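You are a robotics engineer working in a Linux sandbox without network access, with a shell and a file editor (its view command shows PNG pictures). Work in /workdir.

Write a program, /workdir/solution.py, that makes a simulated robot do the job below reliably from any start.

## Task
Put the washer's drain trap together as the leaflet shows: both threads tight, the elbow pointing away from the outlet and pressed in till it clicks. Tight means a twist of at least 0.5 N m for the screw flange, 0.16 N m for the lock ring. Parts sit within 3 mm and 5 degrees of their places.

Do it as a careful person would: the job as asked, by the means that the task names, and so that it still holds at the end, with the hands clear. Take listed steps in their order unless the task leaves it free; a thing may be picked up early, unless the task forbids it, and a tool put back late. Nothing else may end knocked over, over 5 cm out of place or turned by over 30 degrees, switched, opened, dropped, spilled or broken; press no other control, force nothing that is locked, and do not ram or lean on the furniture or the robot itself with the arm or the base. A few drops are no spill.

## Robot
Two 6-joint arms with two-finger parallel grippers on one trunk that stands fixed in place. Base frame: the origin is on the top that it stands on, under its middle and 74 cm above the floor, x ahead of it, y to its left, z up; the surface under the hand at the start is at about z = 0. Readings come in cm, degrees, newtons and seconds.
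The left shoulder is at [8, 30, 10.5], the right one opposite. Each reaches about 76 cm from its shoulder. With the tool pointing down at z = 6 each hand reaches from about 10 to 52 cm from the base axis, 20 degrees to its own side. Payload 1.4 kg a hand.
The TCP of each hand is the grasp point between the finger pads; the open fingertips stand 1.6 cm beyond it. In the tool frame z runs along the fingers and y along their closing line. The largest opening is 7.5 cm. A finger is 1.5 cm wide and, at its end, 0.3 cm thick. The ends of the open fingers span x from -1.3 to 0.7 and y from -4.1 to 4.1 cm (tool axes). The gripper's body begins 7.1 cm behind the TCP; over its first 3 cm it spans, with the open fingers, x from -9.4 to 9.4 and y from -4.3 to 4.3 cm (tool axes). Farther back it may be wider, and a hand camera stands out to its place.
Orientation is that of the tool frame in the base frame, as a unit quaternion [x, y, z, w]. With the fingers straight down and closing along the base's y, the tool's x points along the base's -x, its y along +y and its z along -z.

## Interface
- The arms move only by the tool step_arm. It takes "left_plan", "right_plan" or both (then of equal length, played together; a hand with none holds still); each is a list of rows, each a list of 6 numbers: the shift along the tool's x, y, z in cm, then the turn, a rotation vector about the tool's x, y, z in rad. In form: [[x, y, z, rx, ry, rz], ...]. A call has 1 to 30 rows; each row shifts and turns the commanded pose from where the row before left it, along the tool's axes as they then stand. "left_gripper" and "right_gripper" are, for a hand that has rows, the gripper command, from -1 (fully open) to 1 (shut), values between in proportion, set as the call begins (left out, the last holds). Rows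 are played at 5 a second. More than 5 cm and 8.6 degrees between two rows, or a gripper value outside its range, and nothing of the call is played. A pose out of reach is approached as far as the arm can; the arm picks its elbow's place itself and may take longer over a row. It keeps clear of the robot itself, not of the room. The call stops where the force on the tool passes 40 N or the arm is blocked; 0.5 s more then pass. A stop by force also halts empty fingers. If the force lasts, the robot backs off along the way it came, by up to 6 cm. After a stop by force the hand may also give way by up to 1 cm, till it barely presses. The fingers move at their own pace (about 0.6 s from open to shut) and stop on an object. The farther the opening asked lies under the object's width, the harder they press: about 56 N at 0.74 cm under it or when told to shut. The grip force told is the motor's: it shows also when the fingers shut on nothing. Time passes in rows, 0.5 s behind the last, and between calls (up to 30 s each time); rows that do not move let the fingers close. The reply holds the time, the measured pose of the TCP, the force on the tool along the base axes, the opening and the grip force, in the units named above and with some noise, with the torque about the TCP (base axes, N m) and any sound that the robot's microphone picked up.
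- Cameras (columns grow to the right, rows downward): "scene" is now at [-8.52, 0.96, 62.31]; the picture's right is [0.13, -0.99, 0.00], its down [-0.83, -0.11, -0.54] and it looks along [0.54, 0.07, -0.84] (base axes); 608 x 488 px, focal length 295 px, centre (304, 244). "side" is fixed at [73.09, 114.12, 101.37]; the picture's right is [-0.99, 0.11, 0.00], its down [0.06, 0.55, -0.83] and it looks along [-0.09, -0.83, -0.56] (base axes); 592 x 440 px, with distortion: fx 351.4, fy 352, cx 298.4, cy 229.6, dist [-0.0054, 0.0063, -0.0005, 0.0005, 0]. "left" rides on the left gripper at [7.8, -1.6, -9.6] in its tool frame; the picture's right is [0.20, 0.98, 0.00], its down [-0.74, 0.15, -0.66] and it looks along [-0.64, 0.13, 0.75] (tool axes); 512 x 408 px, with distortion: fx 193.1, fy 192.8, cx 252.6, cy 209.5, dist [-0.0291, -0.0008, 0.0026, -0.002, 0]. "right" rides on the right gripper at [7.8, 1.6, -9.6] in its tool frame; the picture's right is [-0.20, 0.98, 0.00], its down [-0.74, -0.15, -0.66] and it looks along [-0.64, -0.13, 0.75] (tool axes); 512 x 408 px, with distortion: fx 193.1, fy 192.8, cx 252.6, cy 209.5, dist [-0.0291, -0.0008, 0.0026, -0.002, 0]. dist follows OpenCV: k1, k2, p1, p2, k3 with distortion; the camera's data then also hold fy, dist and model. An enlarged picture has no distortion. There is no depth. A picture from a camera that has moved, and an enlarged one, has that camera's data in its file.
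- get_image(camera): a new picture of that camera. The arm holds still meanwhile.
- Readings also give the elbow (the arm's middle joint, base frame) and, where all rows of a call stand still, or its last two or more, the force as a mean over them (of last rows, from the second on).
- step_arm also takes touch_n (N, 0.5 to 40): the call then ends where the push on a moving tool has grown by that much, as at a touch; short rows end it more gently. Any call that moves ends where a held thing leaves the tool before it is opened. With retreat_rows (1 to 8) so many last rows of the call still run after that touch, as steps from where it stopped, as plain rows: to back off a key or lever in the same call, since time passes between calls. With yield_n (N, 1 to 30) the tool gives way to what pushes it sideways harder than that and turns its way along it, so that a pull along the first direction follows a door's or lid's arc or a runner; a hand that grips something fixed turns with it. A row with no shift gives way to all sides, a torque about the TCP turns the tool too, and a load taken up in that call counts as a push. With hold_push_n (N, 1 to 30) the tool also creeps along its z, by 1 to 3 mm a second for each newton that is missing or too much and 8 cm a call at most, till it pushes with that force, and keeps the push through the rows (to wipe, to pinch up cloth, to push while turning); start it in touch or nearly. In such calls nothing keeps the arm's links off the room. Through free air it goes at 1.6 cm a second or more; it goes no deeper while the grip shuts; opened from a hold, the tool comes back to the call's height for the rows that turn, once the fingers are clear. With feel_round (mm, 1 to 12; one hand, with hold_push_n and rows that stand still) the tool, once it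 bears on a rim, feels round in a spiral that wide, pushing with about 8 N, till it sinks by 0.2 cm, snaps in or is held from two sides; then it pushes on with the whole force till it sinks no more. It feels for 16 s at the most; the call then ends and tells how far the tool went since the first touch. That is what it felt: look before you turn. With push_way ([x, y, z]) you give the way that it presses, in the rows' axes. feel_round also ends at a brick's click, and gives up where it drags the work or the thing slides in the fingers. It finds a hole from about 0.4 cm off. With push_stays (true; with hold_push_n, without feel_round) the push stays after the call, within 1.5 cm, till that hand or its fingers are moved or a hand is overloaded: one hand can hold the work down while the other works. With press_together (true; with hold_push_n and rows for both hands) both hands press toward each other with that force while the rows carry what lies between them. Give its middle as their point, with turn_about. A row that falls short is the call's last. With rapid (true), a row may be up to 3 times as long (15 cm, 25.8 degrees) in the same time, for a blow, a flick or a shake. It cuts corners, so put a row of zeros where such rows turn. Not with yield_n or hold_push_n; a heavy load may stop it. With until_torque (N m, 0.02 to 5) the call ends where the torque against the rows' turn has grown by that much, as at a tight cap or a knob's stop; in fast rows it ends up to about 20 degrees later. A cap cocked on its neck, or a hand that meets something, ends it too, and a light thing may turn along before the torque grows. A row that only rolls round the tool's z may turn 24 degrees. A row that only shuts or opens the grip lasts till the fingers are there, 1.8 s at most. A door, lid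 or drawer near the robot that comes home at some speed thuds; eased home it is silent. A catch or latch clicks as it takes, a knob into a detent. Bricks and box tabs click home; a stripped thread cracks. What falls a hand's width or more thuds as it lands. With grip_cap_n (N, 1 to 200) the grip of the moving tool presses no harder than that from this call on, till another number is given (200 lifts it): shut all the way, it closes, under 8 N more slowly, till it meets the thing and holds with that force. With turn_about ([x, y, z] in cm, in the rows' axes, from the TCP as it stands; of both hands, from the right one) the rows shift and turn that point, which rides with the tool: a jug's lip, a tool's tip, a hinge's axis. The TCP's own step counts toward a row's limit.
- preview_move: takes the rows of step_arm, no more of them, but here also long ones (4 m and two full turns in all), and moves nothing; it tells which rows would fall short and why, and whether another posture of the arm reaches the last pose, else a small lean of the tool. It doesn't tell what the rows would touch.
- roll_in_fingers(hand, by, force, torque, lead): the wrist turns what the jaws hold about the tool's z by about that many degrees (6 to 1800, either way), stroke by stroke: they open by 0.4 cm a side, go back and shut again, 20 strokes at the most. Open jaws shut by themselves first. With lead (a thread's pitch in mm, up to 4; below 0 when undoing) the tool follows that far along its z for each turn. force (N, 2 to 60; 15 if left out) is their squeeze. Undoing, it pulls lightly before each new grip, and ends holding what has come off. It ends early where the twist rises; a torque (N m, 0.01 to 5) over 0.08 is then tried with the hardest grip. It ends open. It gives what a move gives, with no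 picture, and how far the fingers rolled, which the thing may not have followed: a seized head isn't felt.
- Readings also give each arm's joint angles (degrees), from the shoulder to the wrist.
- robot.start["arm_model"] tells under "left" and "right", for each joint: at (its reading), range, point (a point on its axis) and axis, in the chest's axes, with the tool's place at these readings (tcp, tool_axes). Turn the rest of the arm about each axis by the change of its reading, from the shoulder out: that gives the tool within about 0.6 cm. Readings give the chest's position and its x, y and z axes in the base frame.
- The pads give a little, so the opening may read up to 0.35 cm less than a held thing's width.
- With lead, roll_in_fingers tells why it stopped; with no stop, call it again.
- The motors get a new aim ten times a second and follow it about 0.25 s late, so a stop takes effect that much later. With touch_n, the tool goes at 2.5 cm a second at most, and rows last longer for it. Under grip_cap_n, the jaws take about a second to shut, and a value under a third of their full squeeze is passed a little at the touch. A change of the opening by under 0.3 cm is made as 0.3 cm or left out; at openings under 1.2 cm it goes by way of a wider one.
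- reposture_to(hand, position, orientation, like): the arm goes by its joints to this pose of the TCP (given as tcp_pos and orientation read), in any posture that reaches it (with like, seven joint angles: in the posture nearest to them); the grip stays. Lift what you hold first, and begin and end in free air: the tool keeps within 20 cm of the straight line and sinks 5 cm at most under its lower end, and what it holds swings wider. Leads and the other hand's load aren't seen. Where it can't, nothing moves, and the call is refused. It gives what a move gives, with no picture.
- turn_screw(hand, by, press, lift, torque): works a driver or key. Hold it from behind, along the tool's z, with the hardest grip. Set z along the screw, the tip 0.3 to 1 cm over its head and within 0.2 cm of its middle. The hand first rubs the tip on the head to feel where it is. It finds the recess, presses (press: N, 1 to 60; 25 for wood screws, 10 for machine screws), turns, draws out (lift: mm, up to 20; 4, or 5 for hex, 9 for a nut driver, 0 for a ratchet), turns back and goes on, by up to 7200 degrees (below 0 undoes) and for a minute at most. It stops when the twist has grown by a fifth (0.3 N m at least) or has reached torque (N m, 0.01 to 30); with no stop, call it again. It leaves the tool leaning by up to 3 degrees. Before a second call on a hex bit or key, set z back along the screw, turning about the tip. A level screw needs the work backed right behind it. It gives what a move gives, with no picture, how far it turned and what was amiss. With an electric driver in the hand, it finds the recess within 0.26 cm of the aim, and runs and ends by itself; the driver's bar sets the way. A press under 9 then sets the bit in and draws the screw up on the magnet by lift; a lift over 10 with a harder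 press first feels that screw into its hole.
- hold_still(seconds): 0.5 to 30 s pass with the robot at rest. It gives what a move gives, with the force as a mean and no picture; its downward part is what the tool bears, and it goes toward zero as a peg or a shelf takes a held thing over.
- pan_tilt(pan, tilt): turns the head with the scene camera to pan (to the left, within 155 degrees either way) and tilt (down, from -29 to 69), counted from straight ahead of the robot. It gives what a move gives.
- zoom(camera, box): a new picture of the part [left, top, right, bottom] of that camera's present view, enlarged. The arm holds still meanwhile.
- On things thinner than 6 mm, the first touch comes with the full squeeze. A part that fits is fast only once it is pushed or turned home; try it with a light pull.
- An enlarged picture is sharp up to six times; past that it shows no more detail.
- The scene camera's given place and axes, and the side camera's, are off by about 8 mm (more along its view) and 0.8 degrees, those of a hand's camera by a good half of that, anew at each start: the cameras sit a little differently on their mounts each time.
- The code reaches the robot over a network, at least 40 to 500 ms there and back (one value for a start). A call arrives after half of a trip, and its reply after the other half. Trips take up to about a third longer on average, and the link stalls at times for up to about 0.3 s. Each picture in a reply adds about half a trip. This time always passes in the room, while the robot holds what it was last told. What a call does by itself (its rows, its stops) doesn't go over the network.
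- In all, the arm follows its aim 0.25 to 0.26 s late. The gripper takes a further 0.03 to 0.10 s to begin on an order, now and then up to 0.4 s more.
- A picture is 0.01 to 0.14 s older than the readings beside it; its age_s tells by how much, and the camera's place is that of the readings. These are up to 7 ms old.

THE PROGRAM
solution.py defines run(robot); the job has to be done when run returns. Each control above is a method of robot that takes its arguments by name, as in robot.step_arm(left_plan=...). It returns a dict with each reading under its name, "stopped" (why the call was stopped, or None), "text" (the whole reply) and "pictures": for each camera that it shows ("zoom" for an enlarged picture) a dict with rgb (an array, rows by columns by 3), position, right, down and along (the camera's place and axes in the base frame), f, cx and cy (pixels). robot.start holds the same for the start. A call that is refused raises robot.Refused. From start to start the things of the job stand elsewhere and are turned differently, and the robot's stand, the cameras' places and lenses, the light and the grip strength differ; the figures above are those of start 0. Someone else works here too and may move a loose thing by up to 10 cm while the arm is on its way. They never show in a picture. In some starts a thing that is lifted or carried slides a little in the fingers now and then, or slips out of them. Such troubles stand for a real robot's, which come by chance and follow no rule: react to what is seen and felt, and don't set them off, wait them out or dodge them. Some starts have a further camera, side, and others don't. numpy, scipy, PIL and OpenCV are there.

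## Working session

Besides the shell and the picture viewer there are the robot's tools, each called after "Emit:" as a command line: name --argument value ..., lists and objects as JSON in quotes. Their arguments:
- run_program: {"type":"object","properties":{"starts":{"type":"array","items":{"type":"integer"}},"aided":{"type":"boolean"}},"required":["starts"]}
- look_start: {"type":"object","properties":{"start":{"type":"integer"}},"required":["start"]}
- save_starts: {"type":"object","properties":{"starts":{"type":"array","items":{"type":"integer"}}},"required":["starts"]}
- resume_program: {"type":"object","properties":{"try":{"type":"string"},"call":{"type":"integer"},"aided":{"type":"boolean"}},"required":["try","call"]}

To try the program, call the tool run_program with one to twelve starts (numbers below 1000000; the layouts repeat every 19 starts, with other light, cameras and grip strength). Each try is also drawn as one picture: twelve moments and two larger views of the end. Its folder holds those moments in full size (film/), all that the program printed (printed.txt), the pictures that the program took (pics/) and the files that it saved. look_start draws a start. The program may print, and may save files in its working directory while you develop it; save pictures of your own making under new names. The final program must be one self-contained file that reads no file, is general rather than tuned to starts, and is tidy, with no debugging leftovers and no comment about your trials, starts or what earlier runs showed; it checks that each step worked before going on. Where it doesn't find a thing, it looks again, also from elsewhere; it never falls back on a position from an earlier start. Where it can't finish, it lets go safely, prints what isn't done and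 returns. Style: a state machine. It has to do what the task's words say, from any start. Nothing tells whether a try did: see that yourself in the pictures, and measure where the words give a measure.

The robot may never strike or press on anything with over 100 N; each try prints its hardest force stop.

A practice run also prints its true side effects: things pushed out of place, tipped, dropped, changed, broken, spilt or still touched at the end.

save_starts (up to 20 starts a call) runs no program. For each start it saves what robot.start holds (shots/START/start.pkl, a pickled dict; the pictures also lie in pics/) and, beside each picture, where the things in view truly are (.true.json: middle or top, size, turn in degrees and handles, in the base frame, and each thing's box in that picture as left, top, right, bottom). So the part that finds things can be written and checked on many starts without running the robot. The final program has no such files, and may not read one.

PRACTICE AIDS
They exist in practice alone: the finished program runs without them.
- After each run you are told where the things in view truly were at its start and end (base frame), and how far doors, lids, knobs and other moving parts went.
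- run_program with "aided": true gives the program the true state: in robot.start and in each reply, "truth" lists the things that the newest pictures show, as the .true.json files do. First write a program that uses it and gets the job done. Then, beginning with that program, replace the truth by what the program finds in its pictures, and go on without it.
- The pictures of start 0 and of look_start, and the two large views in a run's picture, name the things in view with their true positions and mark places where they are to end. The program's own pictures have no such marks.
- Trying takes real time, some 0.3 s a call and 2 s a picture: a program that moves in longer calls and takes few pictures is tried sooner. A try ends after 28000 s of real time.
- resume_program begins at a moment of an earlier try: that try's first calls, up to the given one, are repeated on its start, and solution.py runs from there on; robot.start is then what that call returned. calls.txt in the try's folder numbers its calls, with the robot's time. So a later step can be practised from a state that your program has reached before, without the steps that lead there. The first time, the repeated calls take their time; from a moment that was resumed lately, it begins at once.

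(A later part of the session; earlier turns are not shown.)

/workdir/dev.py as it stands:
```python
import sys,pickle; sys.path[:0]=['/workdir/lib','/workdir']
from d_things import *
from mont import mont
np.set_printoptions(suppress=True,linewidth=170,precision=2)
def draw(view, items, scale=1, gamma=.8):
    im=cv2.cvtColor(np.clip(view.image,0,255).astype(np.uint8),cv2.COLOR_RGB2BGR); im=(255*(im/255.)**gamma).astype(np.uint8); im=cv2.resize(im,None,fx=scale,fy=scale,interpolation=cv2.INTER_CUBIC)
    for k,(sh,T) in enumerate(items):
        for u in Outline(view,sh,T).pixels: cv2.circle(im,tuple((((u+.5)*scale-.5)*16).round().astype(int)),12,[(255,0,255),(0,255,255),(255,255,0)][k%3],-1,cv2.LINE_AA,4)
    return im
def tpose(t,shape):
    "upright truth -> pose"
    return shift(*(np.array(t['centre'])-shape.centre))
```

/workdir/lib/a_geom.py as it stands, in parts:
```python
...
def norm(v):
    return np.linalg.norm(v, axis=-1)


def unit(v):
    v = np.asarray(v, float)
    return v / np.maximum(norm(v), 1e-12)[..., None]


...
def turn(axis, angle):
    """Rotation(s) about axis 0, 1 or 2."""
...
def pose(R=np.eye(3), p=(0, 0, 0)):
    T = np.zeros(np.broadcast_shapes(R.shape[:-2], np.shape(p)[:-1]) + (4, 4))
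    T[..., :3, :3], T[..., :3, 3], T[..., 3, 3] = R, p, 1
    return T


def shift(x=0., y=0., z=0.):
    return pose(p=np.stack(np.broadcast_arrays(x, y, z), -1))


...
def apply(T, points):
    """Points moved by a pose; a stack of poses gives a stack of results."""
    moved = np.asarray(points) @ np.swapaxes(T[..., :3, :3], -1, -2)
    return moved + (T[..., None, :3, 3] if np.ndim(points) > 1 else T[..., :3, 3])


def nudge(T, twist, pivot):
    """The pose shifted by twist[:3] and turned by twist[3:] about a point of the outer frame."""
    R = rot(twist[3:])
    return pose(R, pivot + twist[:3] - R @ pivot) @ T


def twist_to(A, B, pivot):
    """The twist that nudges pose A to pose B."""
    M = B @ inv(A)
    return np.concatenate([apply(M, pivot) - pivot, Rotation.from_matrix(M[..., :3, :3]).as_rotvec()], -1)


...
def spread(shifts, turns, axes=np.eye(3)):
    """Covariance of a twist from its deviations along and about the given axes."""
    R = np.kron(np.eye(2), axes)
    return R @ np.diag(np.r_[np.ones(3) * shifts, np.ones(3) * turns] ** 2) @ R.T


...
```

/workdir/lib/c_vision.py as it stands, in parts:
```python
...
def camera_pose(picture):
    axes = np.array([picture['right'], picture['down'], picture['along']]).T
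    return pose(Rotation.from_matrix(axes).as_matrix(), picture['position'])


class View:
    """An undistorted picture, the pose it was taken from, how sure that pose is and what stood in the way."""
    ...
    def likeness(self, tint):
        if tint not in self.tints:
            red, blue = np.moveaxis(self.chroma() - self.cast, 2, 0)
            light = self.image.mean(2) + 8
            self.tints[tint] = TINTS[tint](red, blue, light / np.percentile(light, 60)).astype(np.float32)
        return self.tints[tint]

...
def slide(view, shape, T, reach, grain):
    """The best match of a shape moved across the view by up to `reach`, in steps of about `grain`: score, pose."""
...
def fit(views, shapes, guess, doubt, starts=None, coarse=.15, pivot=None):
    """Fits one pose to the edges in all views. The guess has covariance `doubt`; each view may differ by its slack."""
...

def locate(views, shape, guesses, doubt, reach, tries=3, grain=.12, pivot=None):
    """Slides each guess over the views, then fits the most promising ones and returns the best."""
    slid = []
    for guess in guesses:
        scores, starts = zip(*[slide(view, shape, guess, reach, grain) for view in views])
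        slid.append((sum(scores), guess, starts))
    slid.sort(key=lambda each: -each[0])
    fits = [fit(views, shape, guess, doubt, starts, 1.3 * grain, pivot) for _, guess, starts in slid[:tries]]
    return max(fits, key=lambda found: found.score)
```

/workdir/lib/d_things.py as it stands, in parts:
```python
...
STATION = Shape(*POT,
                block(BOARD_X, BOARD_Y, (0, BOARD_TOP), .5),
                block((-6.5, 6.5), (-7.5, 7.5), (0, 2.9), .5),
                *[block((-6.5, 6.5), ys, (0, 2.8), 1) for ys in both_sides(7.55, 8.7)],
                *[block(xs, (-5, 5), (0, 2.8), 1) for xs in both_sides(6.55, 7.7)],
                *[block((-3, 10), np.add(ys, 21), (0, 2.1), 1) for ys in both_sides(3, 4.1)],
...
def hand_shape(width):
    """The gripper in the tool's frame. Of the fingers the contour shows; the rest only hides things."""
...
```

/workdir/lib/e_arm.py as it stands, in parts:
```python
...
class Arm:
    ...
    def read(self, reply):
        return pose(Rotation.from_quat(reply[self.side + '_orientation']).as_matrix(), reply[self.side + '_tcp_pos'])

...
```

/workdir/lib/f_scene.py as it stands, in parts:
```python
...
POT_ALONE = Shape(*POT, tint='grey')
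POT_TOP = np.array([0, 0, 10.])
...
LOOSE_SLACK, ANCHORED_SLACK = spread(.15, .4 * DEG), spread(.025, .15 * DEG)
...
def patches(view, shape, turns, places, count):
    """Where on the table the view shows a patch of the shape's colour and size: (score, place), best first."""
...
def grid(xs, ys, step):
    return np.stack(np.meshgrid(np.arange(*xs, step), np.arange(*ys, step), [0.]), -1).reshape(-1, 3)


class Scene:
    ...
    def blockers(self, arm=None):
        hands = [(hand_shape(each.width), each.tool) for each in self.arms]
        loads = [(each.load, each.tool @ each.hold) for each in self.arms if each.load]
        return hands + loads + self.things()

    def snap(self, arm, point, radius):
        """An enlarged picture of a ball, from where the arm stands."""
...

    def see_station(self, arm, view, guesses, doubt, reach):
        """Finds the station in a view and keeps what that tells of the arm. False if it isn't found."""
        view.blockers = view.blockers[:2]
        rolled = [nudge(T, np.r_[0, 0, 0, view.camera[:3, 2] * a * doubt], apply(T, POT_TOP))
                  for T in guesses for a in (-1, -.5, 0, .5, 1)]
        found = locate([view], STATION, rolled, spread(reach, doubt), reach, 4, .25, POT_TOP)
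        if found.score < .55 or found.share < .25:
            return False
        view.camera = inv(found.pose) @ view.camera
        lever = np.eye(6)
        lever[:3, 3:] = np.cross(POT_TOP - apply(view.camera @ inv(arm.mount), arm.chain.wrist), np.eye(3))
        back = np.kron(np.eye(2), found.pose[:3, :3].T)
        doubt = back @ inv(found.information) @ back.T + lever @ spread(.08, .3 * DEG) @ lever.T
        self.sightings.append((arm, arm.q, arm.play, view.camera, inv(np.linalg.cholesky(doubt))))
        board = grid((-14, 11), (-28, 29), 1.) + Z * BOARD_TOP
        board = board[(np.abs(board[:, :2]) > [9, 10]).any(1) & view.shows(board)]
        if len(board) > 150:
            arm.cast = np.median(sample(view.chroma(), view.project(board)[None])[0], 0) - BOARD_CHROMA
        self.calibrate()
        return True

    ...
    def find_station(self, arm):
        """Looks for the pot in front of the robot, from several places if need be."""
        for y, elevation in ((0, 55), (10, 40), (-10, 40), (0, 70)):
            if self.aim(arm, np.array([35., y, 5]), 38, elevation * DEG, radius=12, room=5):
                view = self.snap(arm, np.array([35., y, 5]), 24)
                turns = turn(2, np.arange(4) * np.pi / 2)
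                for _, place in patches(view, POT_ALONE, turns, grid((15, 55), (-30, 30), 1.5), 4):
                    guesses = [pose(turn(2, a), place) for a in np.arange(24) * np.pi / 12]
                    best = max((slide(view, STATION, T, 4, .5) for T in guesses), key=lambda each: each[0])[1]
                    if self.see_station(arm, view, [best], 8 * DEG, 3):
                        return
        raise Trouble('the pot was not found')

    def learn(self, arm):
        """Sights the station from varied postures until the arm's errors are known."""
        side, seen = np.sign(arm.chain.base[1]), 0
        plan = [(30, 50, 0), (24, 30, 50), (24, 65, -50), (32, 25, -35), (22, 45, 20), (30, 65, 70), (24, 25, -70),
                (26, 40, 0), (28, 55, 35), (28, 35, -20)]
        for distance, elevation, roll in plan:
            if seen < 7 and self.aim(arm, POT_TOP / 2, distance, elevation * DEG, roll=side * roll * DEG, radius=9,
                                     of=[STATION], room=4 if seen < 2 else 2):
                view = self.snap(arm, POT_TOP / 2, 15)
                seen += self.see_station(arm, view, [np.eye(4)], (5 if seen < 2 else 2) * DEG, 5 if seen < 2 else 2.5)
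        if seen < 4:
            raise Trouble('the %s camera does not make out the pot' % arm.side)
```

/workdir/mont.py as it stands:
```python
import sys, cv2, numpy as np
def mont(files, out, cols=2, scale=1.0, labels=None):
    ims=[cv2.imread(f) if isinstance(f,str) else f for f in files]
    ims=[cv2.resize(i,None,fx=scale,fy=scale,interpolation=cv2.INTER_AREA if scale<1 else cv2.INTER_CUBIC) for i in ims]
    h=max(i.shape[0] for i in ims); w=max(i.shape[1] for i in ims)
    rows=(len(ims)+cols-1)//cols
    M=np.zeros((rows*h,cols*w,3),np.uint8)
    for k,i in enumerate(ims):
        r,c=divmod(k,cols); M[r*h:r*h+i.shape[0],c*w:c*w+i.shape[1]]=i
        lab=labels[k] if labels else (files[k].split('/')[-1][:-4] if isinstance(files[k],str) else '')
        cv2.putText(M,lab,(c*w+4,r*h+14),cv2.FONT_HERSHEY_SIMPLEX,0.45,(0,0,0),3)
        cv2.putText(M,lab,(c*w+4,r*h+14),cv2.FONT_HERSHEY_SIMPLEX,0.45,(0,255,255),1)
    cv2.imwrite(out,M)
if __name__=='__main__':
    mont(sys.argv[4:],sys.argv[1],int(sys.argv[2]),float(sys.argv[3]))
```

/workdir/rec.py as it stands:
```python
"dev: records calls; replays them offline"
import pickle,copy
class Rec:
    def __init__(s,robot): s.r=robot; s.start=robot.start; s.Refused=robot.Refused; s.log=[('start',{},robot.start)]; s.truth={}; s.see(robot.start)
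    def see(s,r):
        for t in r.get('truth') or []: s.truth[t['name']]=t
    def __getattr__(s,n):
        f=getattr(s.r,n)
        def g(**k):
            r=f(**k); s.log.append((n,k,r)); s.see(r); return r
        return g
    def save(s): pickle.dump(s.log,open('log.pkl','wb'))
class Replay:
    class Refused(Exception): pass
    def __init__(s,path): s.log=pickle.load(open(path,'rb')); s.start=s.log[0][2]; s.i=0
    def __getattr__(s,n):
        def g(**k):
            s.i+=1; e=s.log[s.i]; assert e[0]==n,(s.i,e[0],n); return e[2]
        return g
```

Emit:
run_program --starts '[0,3,8,12]' --aided true

```text
start 0: the program ran to its end; ended at 96 s after 61 calls; force stops 0; side effects: none; picture: runs/009_start0/film.png
truly, at the start (base frame, cm): water seal cup middle [44.9, -10.6, 3.7], turned 0.0 degrees; flange gasket middle [40.0, 28.0, 2.4], turned -90.0 degrees; odour pipe middle [40.5, -20.3, 5.6], turned -37.0 degrees; lint basket middle [25.0, 19.5, 3.6], turned -90.0 degrees; rubber bush middle [13.9, 19.7, 1.1], turned -38.0 degrees; screw flange middle [28.5, -15.8, 3.3], turned -90.0 degrees; lock ring middle [21.9, 32.3, 2.6], turned -96.0 degrees; hose elbow middle [16.3, 5.0, 1.7], turned 36.0 degrees; yellow t-shirt middle [35.0, -48.1, 0.2], its own corners (two of the hem, then the upper outer ends) [[51.7, -25.0, 0.2], [18.4, -25.0, 0.2], [9.8, -59.6, 0.3], [60.2, -59.6, 0.3]], the middle of its top edge [35.0, -68.4, 0.2], 100% lying open; trap pot middle [36.5, 7.6, 5.5], turned -90.0 degrees; trap board middle [34.5, 7.0, 1.5], turned -90.0 degrees; trap leaflet middle [62.7, 10.8, 13.3], turned -94.0 degrees
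truly, at the end (base frame, cm): water seal cup middle [44.9, -10.6, 3.7], turned 0.0 degrees; flange gasket middle [40.0, 28.0, 2.4], turned -90.0 degrees; odour pipe middle [40.5, -20.3, 5.6], turned -37.0 degrees; lint basket middle [25.0, 19.5, 3.6], turned -90.0 degrees; rubber bush middle [13.9, 19.7, 1.1], turned -38.0 degrees; screw flange middle [28.5, -15.8, 3.3], turned -90.0 degrees; lock ring middle [21.9, 32.3, 2.6], turned -96.0 degrees; hose elbow middle [16.3, 5.0, 1.7], turned 36.0 degrees; yellow t-shirt middle [35.0, -48.1, 0.2], its own corners (two of the hem, then the upper outer ends) [[51.7, -25.0, 0.2], [18.4, -25.0, 0.2], [9.8, -59.6, 0.3], [60.2, -59.6, 0.3]], the middle of its top edge [35.0, -68.4, 0.2], 100% lying open; trap pot middle [36.5, 7.6, 5.5], turned -90.0 degrees; trap board middle [34.5, 7.0, 1.5], turned -90.0 degrees
True [ 0.51 -0.03 -0.62  0.6   0.34  0.09]
True [ 0.13  0.05 -0.22 -0.02  0.01 -0.13]
[ 0.   -0.04  0.33  1.76 -0.12  1.35] [-0.01 -0.01 -0.03  0.12 -0.03  0.22] [-0.    0.   -0.01] [-0.09  0.07]
[ 0.33 -0.21  0.24 -0.52  0.34 -2.35] [-0.   -0.   -0.02  0.17  0.06  0.35] [-0.18  0.06  0.01] [-0.07  0.06]
15 [36.17  7.09] -0.5674730124884708 9.477156894

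start 3: the program crashed; ended at 88 s after 48 calls; force stops 0; side effects: none; picture: runs/009_start3/film.png
truly, at the start (base frame, cm): water seal cup middle [44.7, -8.7, 3.7], turned 51.0 degrees; flange gasket middle [40.0, 28.0, 2.4], turned -90.0 degrees; odour pipe middle [32.4, -8.1, 5.6], turned 96.0 degrees; lint basket middle [15.8, 18.5, 1.8], turned -94.0 degrees; rubber bush middle [18.2, 8.7, 1.1], turned 106.0 degrees; screw flange middle [20.0, -15.7, 3.2], turned 116.0 degrees; lock ring middle [19.7, 34.7, 2.3], turned 161.0 degrees; hose elbow middle [15.2, -0.5, 1.7], turned 28.0 degrees; yellow t-shirt middle [35.0, -48.1, 0.2], its own corners (two of the hem, then the upper outer ends) [[51.7, -25.0, 0.2], [18.4, -25.0, 0.2], [9.8, -59.6, 0.3], [60.2, -59.6, 0.3]], the middle of its top edge [35.0, -68.4, 0.2], 100% lying open; trap pot middle [36.5, 7.6, 5.5], turned -90.0 degrees; trap board middle [34.5, 7.0, 1.5], turned -90.0 degrees; trap leaflet middle [61.7, 14.8, 13.3], turned -90.0 degrees
truly, at the end (base frame, cm): water seal cup middle [44.7, -8.7, 3.7], turned 51.0 degrees; flange gasket middle [40.0, 28.0, 2.4], turned -90.0 degrees; odour pipe middle [32.4, -8.1, 5.6], turned 96.0 degrees; lint basket middle [15.8, 18.5, 1.8], turned -94.0 degrees; rubber bush middle [18.2, 8.7, 1.1], turned 106.0 degrees; screw flange middle [20.0, -15.7, 3.2], turned 116.0 degrees; lock ring middle [19.7, 34.7, 2.3], turned 161.0 degrees; hose elbow middle [15.2, -0.5, 1.7], turned 28.0 degrees; trap pot middle [36.5, 7.6, 5.5], turned -90.0 degrees; trap board middle [34.5, 7.0, 1.5], turned -90.0 degrees; trap leaflet middle [61.7, 14.8, 13.3], turned -90.0 degrees
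True [ 0.37 -0.03 -0.45 -0.14  0.4   0.3 ]
True [-0.   -0.35  0.42  0.1   0.06 -0.35]
[ 0.    0.03  0.05 -2.87 -2.55 -0.97] [ 0.01 -0.01  0.02 -0.07 -0.21 -0.45] [-0.    0.    0.27] [-0.06  0.11]
Traceback (most recent call last):
  File "solution.py", line 17, in run
    for a in S.arms: S.learn(a); S.park(a); print(a.errors[:6]/DEG,a.errors[6:12]/DEG,a.errors[12:15],a.cast)
                     ~~~~~~~^^^
  File "/workdir/lib/f_scene.py", line 274, in learn
    raise Trouble('the %s camera does not make out the pot' % arm.side)
e_arm.Trouble: the right camera does not make out the pot

start 8: the program crashed; ended at 23 s after 19 calls; force stops 0; side effects: none; picture: runs/009_start8/film.png
truly, at the start (base frame, cm): water seal cup middle [45.8, -24.0, 3.7], turned 98.0 degrees; flange gasket middle [40.0, 18.0, 2.4], turned -90.0 degrees; odour pipe middle [32.9, -25.1, 5.6], turned 78.0 degrees; lint basket middle [10.3, 8.7, 2.7], turned 48.0 degrees; rubber bush middle [20.2, 0.6, 1.7], turned -112.0 degrees; screw flange middle [19.7, -26.3, 3.1], turned -156.0 degrees; lock ring middle [28.0, 23.7, 2.6], turned 41.0 degrees; hose elbow middle [24.5, -10.2, 3.9], turned -90.0 degrees; trap pot middle [36.5, -2.4, 5.5], turned -90.0 degrees; trap board middle [34.5, -3.0, 1.5], turned -90.0 degrees; yellow t-shirt middle [35.0, -58.1, 0.2], its own corners (two of the hem, then the upper outer ends) [[51.7, -35.0, 0.2], [18.4, -35.0, 0.2], [9.8, -69.6, 0.3], [60.2, -69.6, 0.3]], the middle of its top edge [35.0, -78.4, 0.2], 100% lying open; trap leaflet middle [61.5, 2.6, 13.3], turned -92.0 degrees
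truly, at the end (base frame, cm): water seal cup middle [45.8, -24.0, 3.7], turned 98.0 degrees; flange gasket middle [40.0, 18.0, 2.4], turned -90.0 degrees; odour pipe middle [32.9, -25.1, 5.6], turned 78.0 degrees; lint basket middle [10.3, 8.7, 2.7], turned 48.0 degrees; rubber bush middle [20.2, 0.6, 1.7], turned -112.0 degrees; screw flange middle [19.7, -26.3, 3.1], turned -156.0 degrees; lock ring middle [28.0, 23.7, 2.6], turned 41.0 degrees; hose elbow middle [24.5, -10.2, 3.9], turned -90.0 degrees; trap pot middle [36.5, -2.4, 5.5], turned -90.0 degrees; trap board middle [34.5, -3.0, 1.5], turned -90.0 degrees; trap leaflet middle [61.5, 2.6, 13.3], turned -92.0 degrees; yellow t-shirt middle [35.0, -58.1, 0.2], its own corners (two of the hem, then the upper outer ends) [[51.7, -35.0, 0.2], [18.4, -35.0, 0.2], [9.8, -69.6, 0.3], [60.2, -69.6, 0.3]], the middle of its top edge [35.0, -78.4, 0.2], 100% lying open
True [ 0.36  0.19  0.1   0.2  -0.13 -0.29]
True [-0.47 -0.04  1.02 -0.02  0.14 -0.13]
Traceback (most recent call last):
  File "solution.py", line 16, in run
    S.park(S.arms[1]); S.find_station(S.arms[0])
                       ~~~~~~~~~~~~~~^^^^^^^^^^^
  File "/workdir/lib/f_scene.py", line 261, in find_station
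    raise Trouble('the pot was not found')
e_arm.Trouble: the pot was not found

start 12: the program ran to its end; ended at 99 s after 55 calls; force stops 0; side effects: none; picture: runs/009_start12/film.png
truly, at the start (base frame, cm): water seal cup middle [36.0, -21.2, 3.7], turned -75.0 degrees; flange gasket middle [35.0, 18.0, 2.4], turned -90.0 degrees; odour pipe middle [42.8, -30.2, 5.6], turned -32.0 degrees; lint basket middle [16.7, -0.1, 3.6], turned 34.0 degrees; rubber bush middle [7.8, 8.6, 1.1], turned -151.0 degrees; screw flange middle [23.5, -25.8, 3.3], turned -90.0 degrees; lock ring middle [15.0, 24.3, 2.4], turned -90.0 degrees; hose elbow middle [18.5, -13.1, 2.6], turned 141.0 degrees; trap pot middle [31.5, -2.4, 5.5], turned -90.0 degrees; trap board middle [29.5, -3.0, 1.5], turned -90.0 degrees; yellow t-shirt middle [30.0, -58.1, 0.2], its own corners (two of the hem, then the upper outer ends) [[46.7, -35.0, 0.2], [13.4, -35.0, 0.2], [4.8, -69.6, 0.3], [55.2, -69.6, 0.3]], the middle of its top edge [30.0, -78.4, 0.2], 100% lying open; trap leaflet middle [58.7, 0.7, 13.3], turned -85.0 degrees; airer arm middle [36.8, 24.9, -32.0], turned 0.0 degrees; clip-on peg middle [22.0, 28.4, -29.5], turned -180.0 degrees; clip-on peg middle [22.0, 32.2, -29.5], turned -180.0 degrees; clip-on peg middle [22.0, 36.0, -29.5], turned -180.0 degrees
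truly, at the end (base frame, cm): water seal cup middle [36.0, -21.2, 3.7], turned -75.0 degrees; flange gasket middle [35.0, 18.0, 2.4], turned -90.0 degrees; odour pipe middle [42.8, -30.2, 5.6], turned -32.0 degrees; lint basket middle [16.7, -0.1, 3.6], turned 34.0 degrees; rubber bush middle [7.8, 8.6, 1.1], turned -151.0 degrees; screw flange middle [23.5, -25.8, 3.3], turned -90.0 degrees; lock ring middle [15.0, 24.3, 2.4], turned -90.0 degrees; hose elbow middle [18.5, -13.1, 2.6], turned 141.0 degrees; yellow t-shirt middle [30.0, -58.1, 0.2], its own corners (two of the hem, then the upper outer ends) [[46.7, -35.0, 0.2], [13.4, -35.0, 0.2], [4.8, -69.6, 0.3], [55.2, -69.6, 0.3]], the middle of its top edge [30.0, -78.4, 0.2], 100% lying open; trap pot middle [31.5, -2.4, 5.5], turned -90.0 degrees; trap board middle [29.5, -3.0, 1.5], turned -90.0 degrees
True [-0.14 -0.2  -0.05  0.25  0.25 -0.32]
True [ 0.06  0.2   0.17 -0.55 -0.02 -0.33]
[ 0.    0.38  0.32 -2.67 -1.11 -2.5 ] [ 0.01  0.01 -0.02 -0.09 -0.18 -0.42] [0.   0.   0.28] [-0.04  0.08]
[-0.55  0.35  0.08  0.41  0.2   2.87] [ 0.04 -0.03  0.03 -0.06 -0.17 -0.4 ] [ 0.24 -0.03  0.04] [-0.07  0.08]
15 [32.13 -3.08] 0.4138032698676233 6.920353362
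noaim [-16. -26.   0.]
```

```bash
cd /workdir; cat > tmp/r1.py <<'E'
import sys; sys.path.insert(0,'/workdir')
from dev import *; import f_scene; from f_scene import *
from rec import Replay
ims=[];lab=[]
loc=f_scene.locate
def loc2(views,shape,*a,**k):
    f=loc(views,shape,*a,**k); ims.append(draw(views[0],[(shape,f.pose)])); lab.append('%.2f %.2f'%(f.score,f.share)); return f
f_scene.locate=loc2
pa=f_scene.patches
def pa2(view,shape,*a):
    r=pa(view,shape,*a); print(r); ims.append(cv2.cvtColor((view.likeness(shape.tint)*255).astype(np.uint8),cv2.COLOR_GRAY2BGR)); lab.append('like'); return r
f_scene.patches=pa2
import rec; rec.Rec=lambda r:r; Replay.save=lambda s:0
import solution,os
os.chdir('tmp')
for run,sl in (('009_start8',slice(0,8)),('009_start3',slice(-8,None))):
    n=len(ims)
    try: solution.run(Replay('../runs/%s/log.pkl'%run))
    except Exception as e: print(repr(e))
    ims[n:]=ims[n:][sl]; lab[n:]=lab[n:][sl]
mont(ims,'a.png',4,.75,lab)
E
OMP_NUM_THREADS=1 python3 tmp/r1.py
```

```text
True [ 0.36  0.19  0.1   0.2  -0.13 -0.29]
True [-0.47 -0.04  1.02 -0.02  0.14 -0.13]
[(np.float32(0.7549591), array([39. , -7.5,  0. ])), (np.float32(0.63351595), array([ 25.5, -16.5,   0. ])), (np.float32(0.5632391), array([ 49.5, -30. ,   0. ])), (np.float32(0.47719732), array([ 48. , -13.5,   0. ]))]
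[(np.float32(0.71146274), array([ 42. , -10.5,   0. ])), (np.float32(0.62507176), array([ 46.5, -22.5,   0. ])), (np.float32(0.5352), array([ 28.5, -18. ,   0. ])), (np.float32(0.5066845), array([ 52.5, -30. ,   0. ]))]
[(np.float32(0.72607934), array([40.5, -9. ,  0. ])), (np.float32(0.51799005), array([ 25.5, -15. ,   0. ])), (np.float32(0.4680534), array([ 49.5, -13.5,   0. ])), (np.float32(0.45282188), array([ 49.5, -30. ,   0. ]))]
[(np.float32(0.73663986), array([39., -3.,  0.])), (np.float32(0.5531247), array([ 48., -30.,   0.])), (np.float32(0.48621678), array([ 45. , -10.5,   0. ])), (np.float32(0.40372595), array([ 36., -12.,   0.]))]
Trouble('the pot was not found')
True [ 0.37 -0.03 -0.45 -0.14  0.4   0.3 ]
True [-0.   -0.35  0.42  0.1   0.06 -0.35]
[(np.float32(0.7789445), array([36.,  6.,  0.])), (np.float32(0.49208838), array([ 45. , -13.5,   0. ])), (np.float32(0.42651796), array([54., -6.,  0.])), (np.float32(0.42134336), array([43.5,  0. ,  0. ]))]
[ 0.    0.03  0.05 -2.87 -2.55 -0.97] [ 0.01 -0.01  0.02 -0.07 -0.21 -0.45] [-0.    0.    0.27] [-0.06  0.11]
Trouble('the right camera does not make out the pot')
```

View /workdir/tmp/a.png

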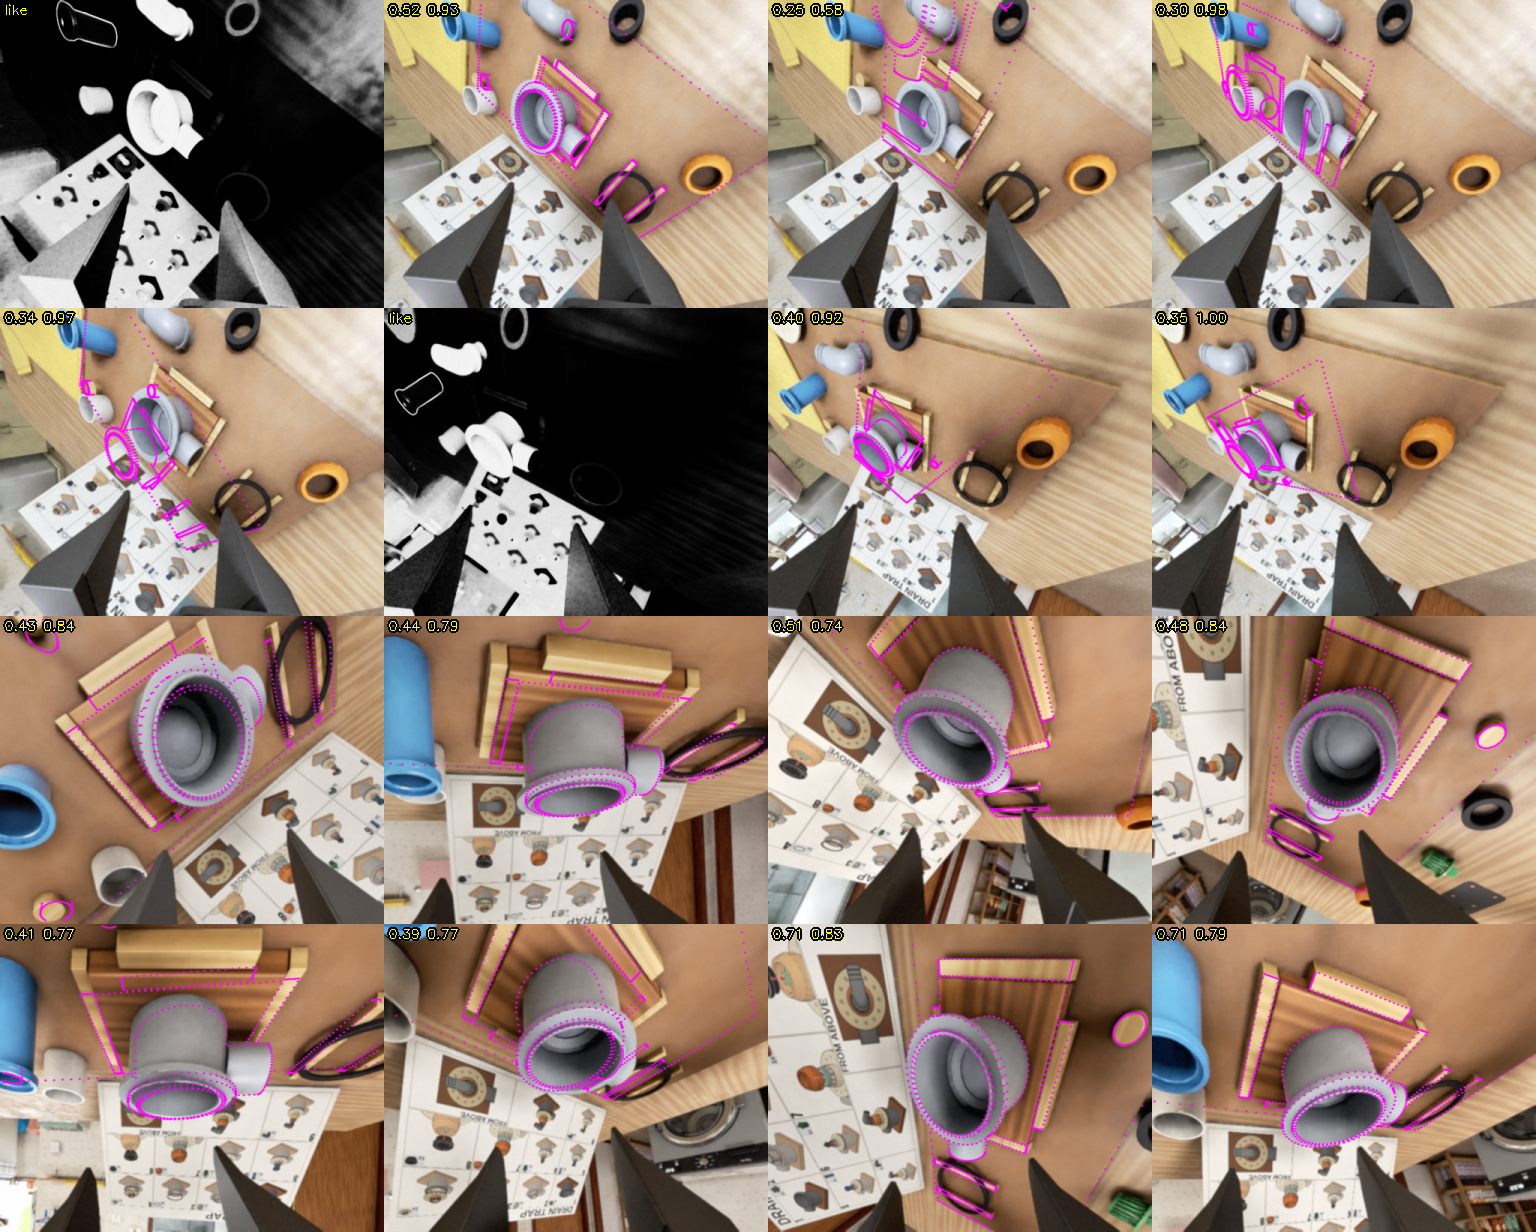

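```bash
cd /workdir; python3 - <<'E'
s=open('lib/c_vision.py').read()
i=s.index('def locate(')
s=s[:i]+'''def locate(views, shape, guesses, doubt, reach, grain=.12, broods=0, pivot=None):
    """Slides guesses over the views, tries random variations of the best ones, then fits those that match most."""
    def tried(guess, starts, reach):
        scores, starts = zip(*[slide(view, shape, T, reach, grain) for view, T in zip(views, starts)])
        return sum(scores), guess, starts

    pivot = shape.centre if pivot is None else pivot
    random = np.random.default_rng(0)
    best = sorted((tried(guess, [guess] * len(views), reach) for guess in guesses), key=lambda each: -each[0])[:4]
    for size in np.geomspace(1, .3, broods):
        for _, guess, starts in (best * 20)[:20]:
            twist = size * random.multivariate_normal(np.zeros(6), doubt)
            starts = [nudge(T, twist, apply(T, pivot)) for T in starts]
            best.append(tried(guess, starts, min(reach, .5 + norm(twist[:3]) + 5 * norm(twist[3:]))))
        best = sorted(best, key=lambda each: -each[0])[:4]
    fits = [fit(views, shape, guess, doubt, starts, 1.3 * grain, pivot) for _, guess, starts in best[:3]]
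    return max(fits, key=lambda found: found.score)
'''
open('lib/c_vision.py','w').write(s)
s=open('lib/f_scene.py').read()
a=s.index("    def see_station("); b=s.index("        if found.score < .55")
s=s[:a]+'''    def see_station(self, arm, view, guesses, rough):
        """Finds the station in a view and keeps what that tells of the arm. False if it isn't found."""
        view.blockers = view.blockers[:2]
        doubt, reach = (spread(1.2, 4 * DEG), 6) if rough else (spread(.5, 1.2 * DEG), 3)
        found = locate([view], STATION, guesses, doubt, reach, .3, 6 if rough else 2, POT_TOP)
'''+s[b:]
s=s.replace('''                    guesses = [pose(turn(2, a), place) for a in np.arange(24) * np.pi / 12]
                    best = max((slide(view, STATION, T, 4, .5) for T in guesses), key=lambda each: each[0])[1]
                    if self.see_station(arm, view, [best], 8 * DEG, 3):
''','''                    guesses = [pose(turn(2, a), place + z * unit(view.camera[:3, 3] - place))
                               for a in np.arange(48) * np.pi / 24 for z in (-2.5, 0, 2.5)]
                    if self.see_station(arm, self.snap(arm, place + POT_TOP / 2, 15), guesses, True):
''').replace("(5 if seen < 2 else 2) * DEG, 5 if seen < 2 else 2.5)","seen < 3)")
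open('lib/f_scene.py','w').write(s)
E
cat > tmp/r2.py <<'E'
import sys; sys.path.insert(0,'/workdir')
from dev import *; from f_scene import *
import time
for run,P in (('009_start8',(36.5,-3)),('009_start3',(36.5,7))):
    log=pickle.load(open(f'runs/{run}/log.pkl','rb')); S,views=pickle.load(open(f'runs/{run}/scene.pkl','rb'))
    for i,side,q,play,v in views[4:]:
        arm=S.arms[side=='right']; p=log[i][2]['pictures']['zoom']; cam=shift(-P[0],-P[1])@camera_pose(p)@inv(arm.given_mount)@arm.mount
        w=View(p,cam,LOOSE_SLACK,[(hand_shape(7.5),cam@inv(arm.mount))],np.zeros(2)); t=time.time()
        g=[np.eye(4)]
        if run[-1]=='8':
            place=patches(w,POT_ALONE,turn(2,np.arange(4)*np.pi/2),grid((-20,20),(-30,30),1.5),4)[0][1]
            g=[pose(turn(2, a), place + z * unit(w.camera[:3, 3] - place)) for a in np.arange(48) * np.pi / 24 for z in (-2.5, 0, 2.5)]
        f=locate([w],STATION,g,spread(1.2,4*DEG),6,.3,6,POT_TOP); print(side,'%.2f %.2f %.1fs'%(f.score,f.share,time.time()-t),twist_to(np.eye(4),f.pose,POT_TOP)*[1,1,1,57,57,57])
E
OMP_NUM_THREADS=1 python3 tmp/r2.py
```

```text
left 0.68 0.92 1.7s [ 0.27 -0.83  1.27 -1.66 -3.84 -2.06]
left 0.45 0.90 1.6s [   1.74   -2.06    0.79    2.37   -4.7  -104.32]
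left 0.70 0.86 1.6s [-0.11 -0.93  1.61 -1.97 -3.77 -2.04]
left 0.71 0.89 1.4s [ 0.64  0.1   0.65 -0.75 -4.13 -1.55]
left 0.69 0.91 0.7s [-1.2  -0.46 -0.15 -1.87  2.8  -1.41]
left 0.70 0.74 0.6s [-0.86  1.04 -1.15  0.58  3.51 -1.35]
left 0.62 0.75 0.6s [-0.37  0.07 -0.64 -1.21  2.81 -1.35]
left 0.74 0.67 0.6s [-0.78 -0.2  -0.25 -1.49  3.21 -1.61]
left 0.63 0.78 0.7s [-0.57  0.26 -2.2   1.75  3.09 -1.94]
left 0.63 0.66 0.7s [-0.16  0.73 -1.04  0.24  2.93 -1.57]
left 0.72 0.73 0.7s [-0.34  1.39 -1.2   1.48  3.67 -1.04]
left 0.65 0.77 0.7s [ 0.03  0.69 -1.66  1.97  3.68 -0.54]
right 0.75 0.77 0.7s [-0.59 -0.27 -0.09  0.34  1.45  1.44]
right 0.63 0.84 0.7s [-0.11 -0.37 -0.18  0.3   1.07  1.15]
right 0.77 0.81 0.7s [-0.34 -0.25  0.19  0.72  1.37  1.07]
right 0.66 0.77 0.6s [-0.43 -0.53 -0.87 -0.85  1.57  1.06]
right 0.66 0.74 0.7s [ 0.14 -0.6  -0.39 -0.56  1.47  0.84]
right 0.71 0.84 0.7s [ 0.18 -0.67 -0.24 -0.21  1.38  1.02]
right 0.64 0.75 0.6s [-0.17 -0.62 -0.53 -0.6   1.85  0.91]
right 0.73 0.72 0.6s [-0.15 -0.54 -0.26 -0.07  1.29  1.4 ]
right 0.71 0.83 0.6s [ 0.07 -0.64 -0.29 -0.82  1.11  1.03]
right 0.71 0.79 0.6s [-0.33 -0.52 -0.35 -0.06  1.63  0.94]
```

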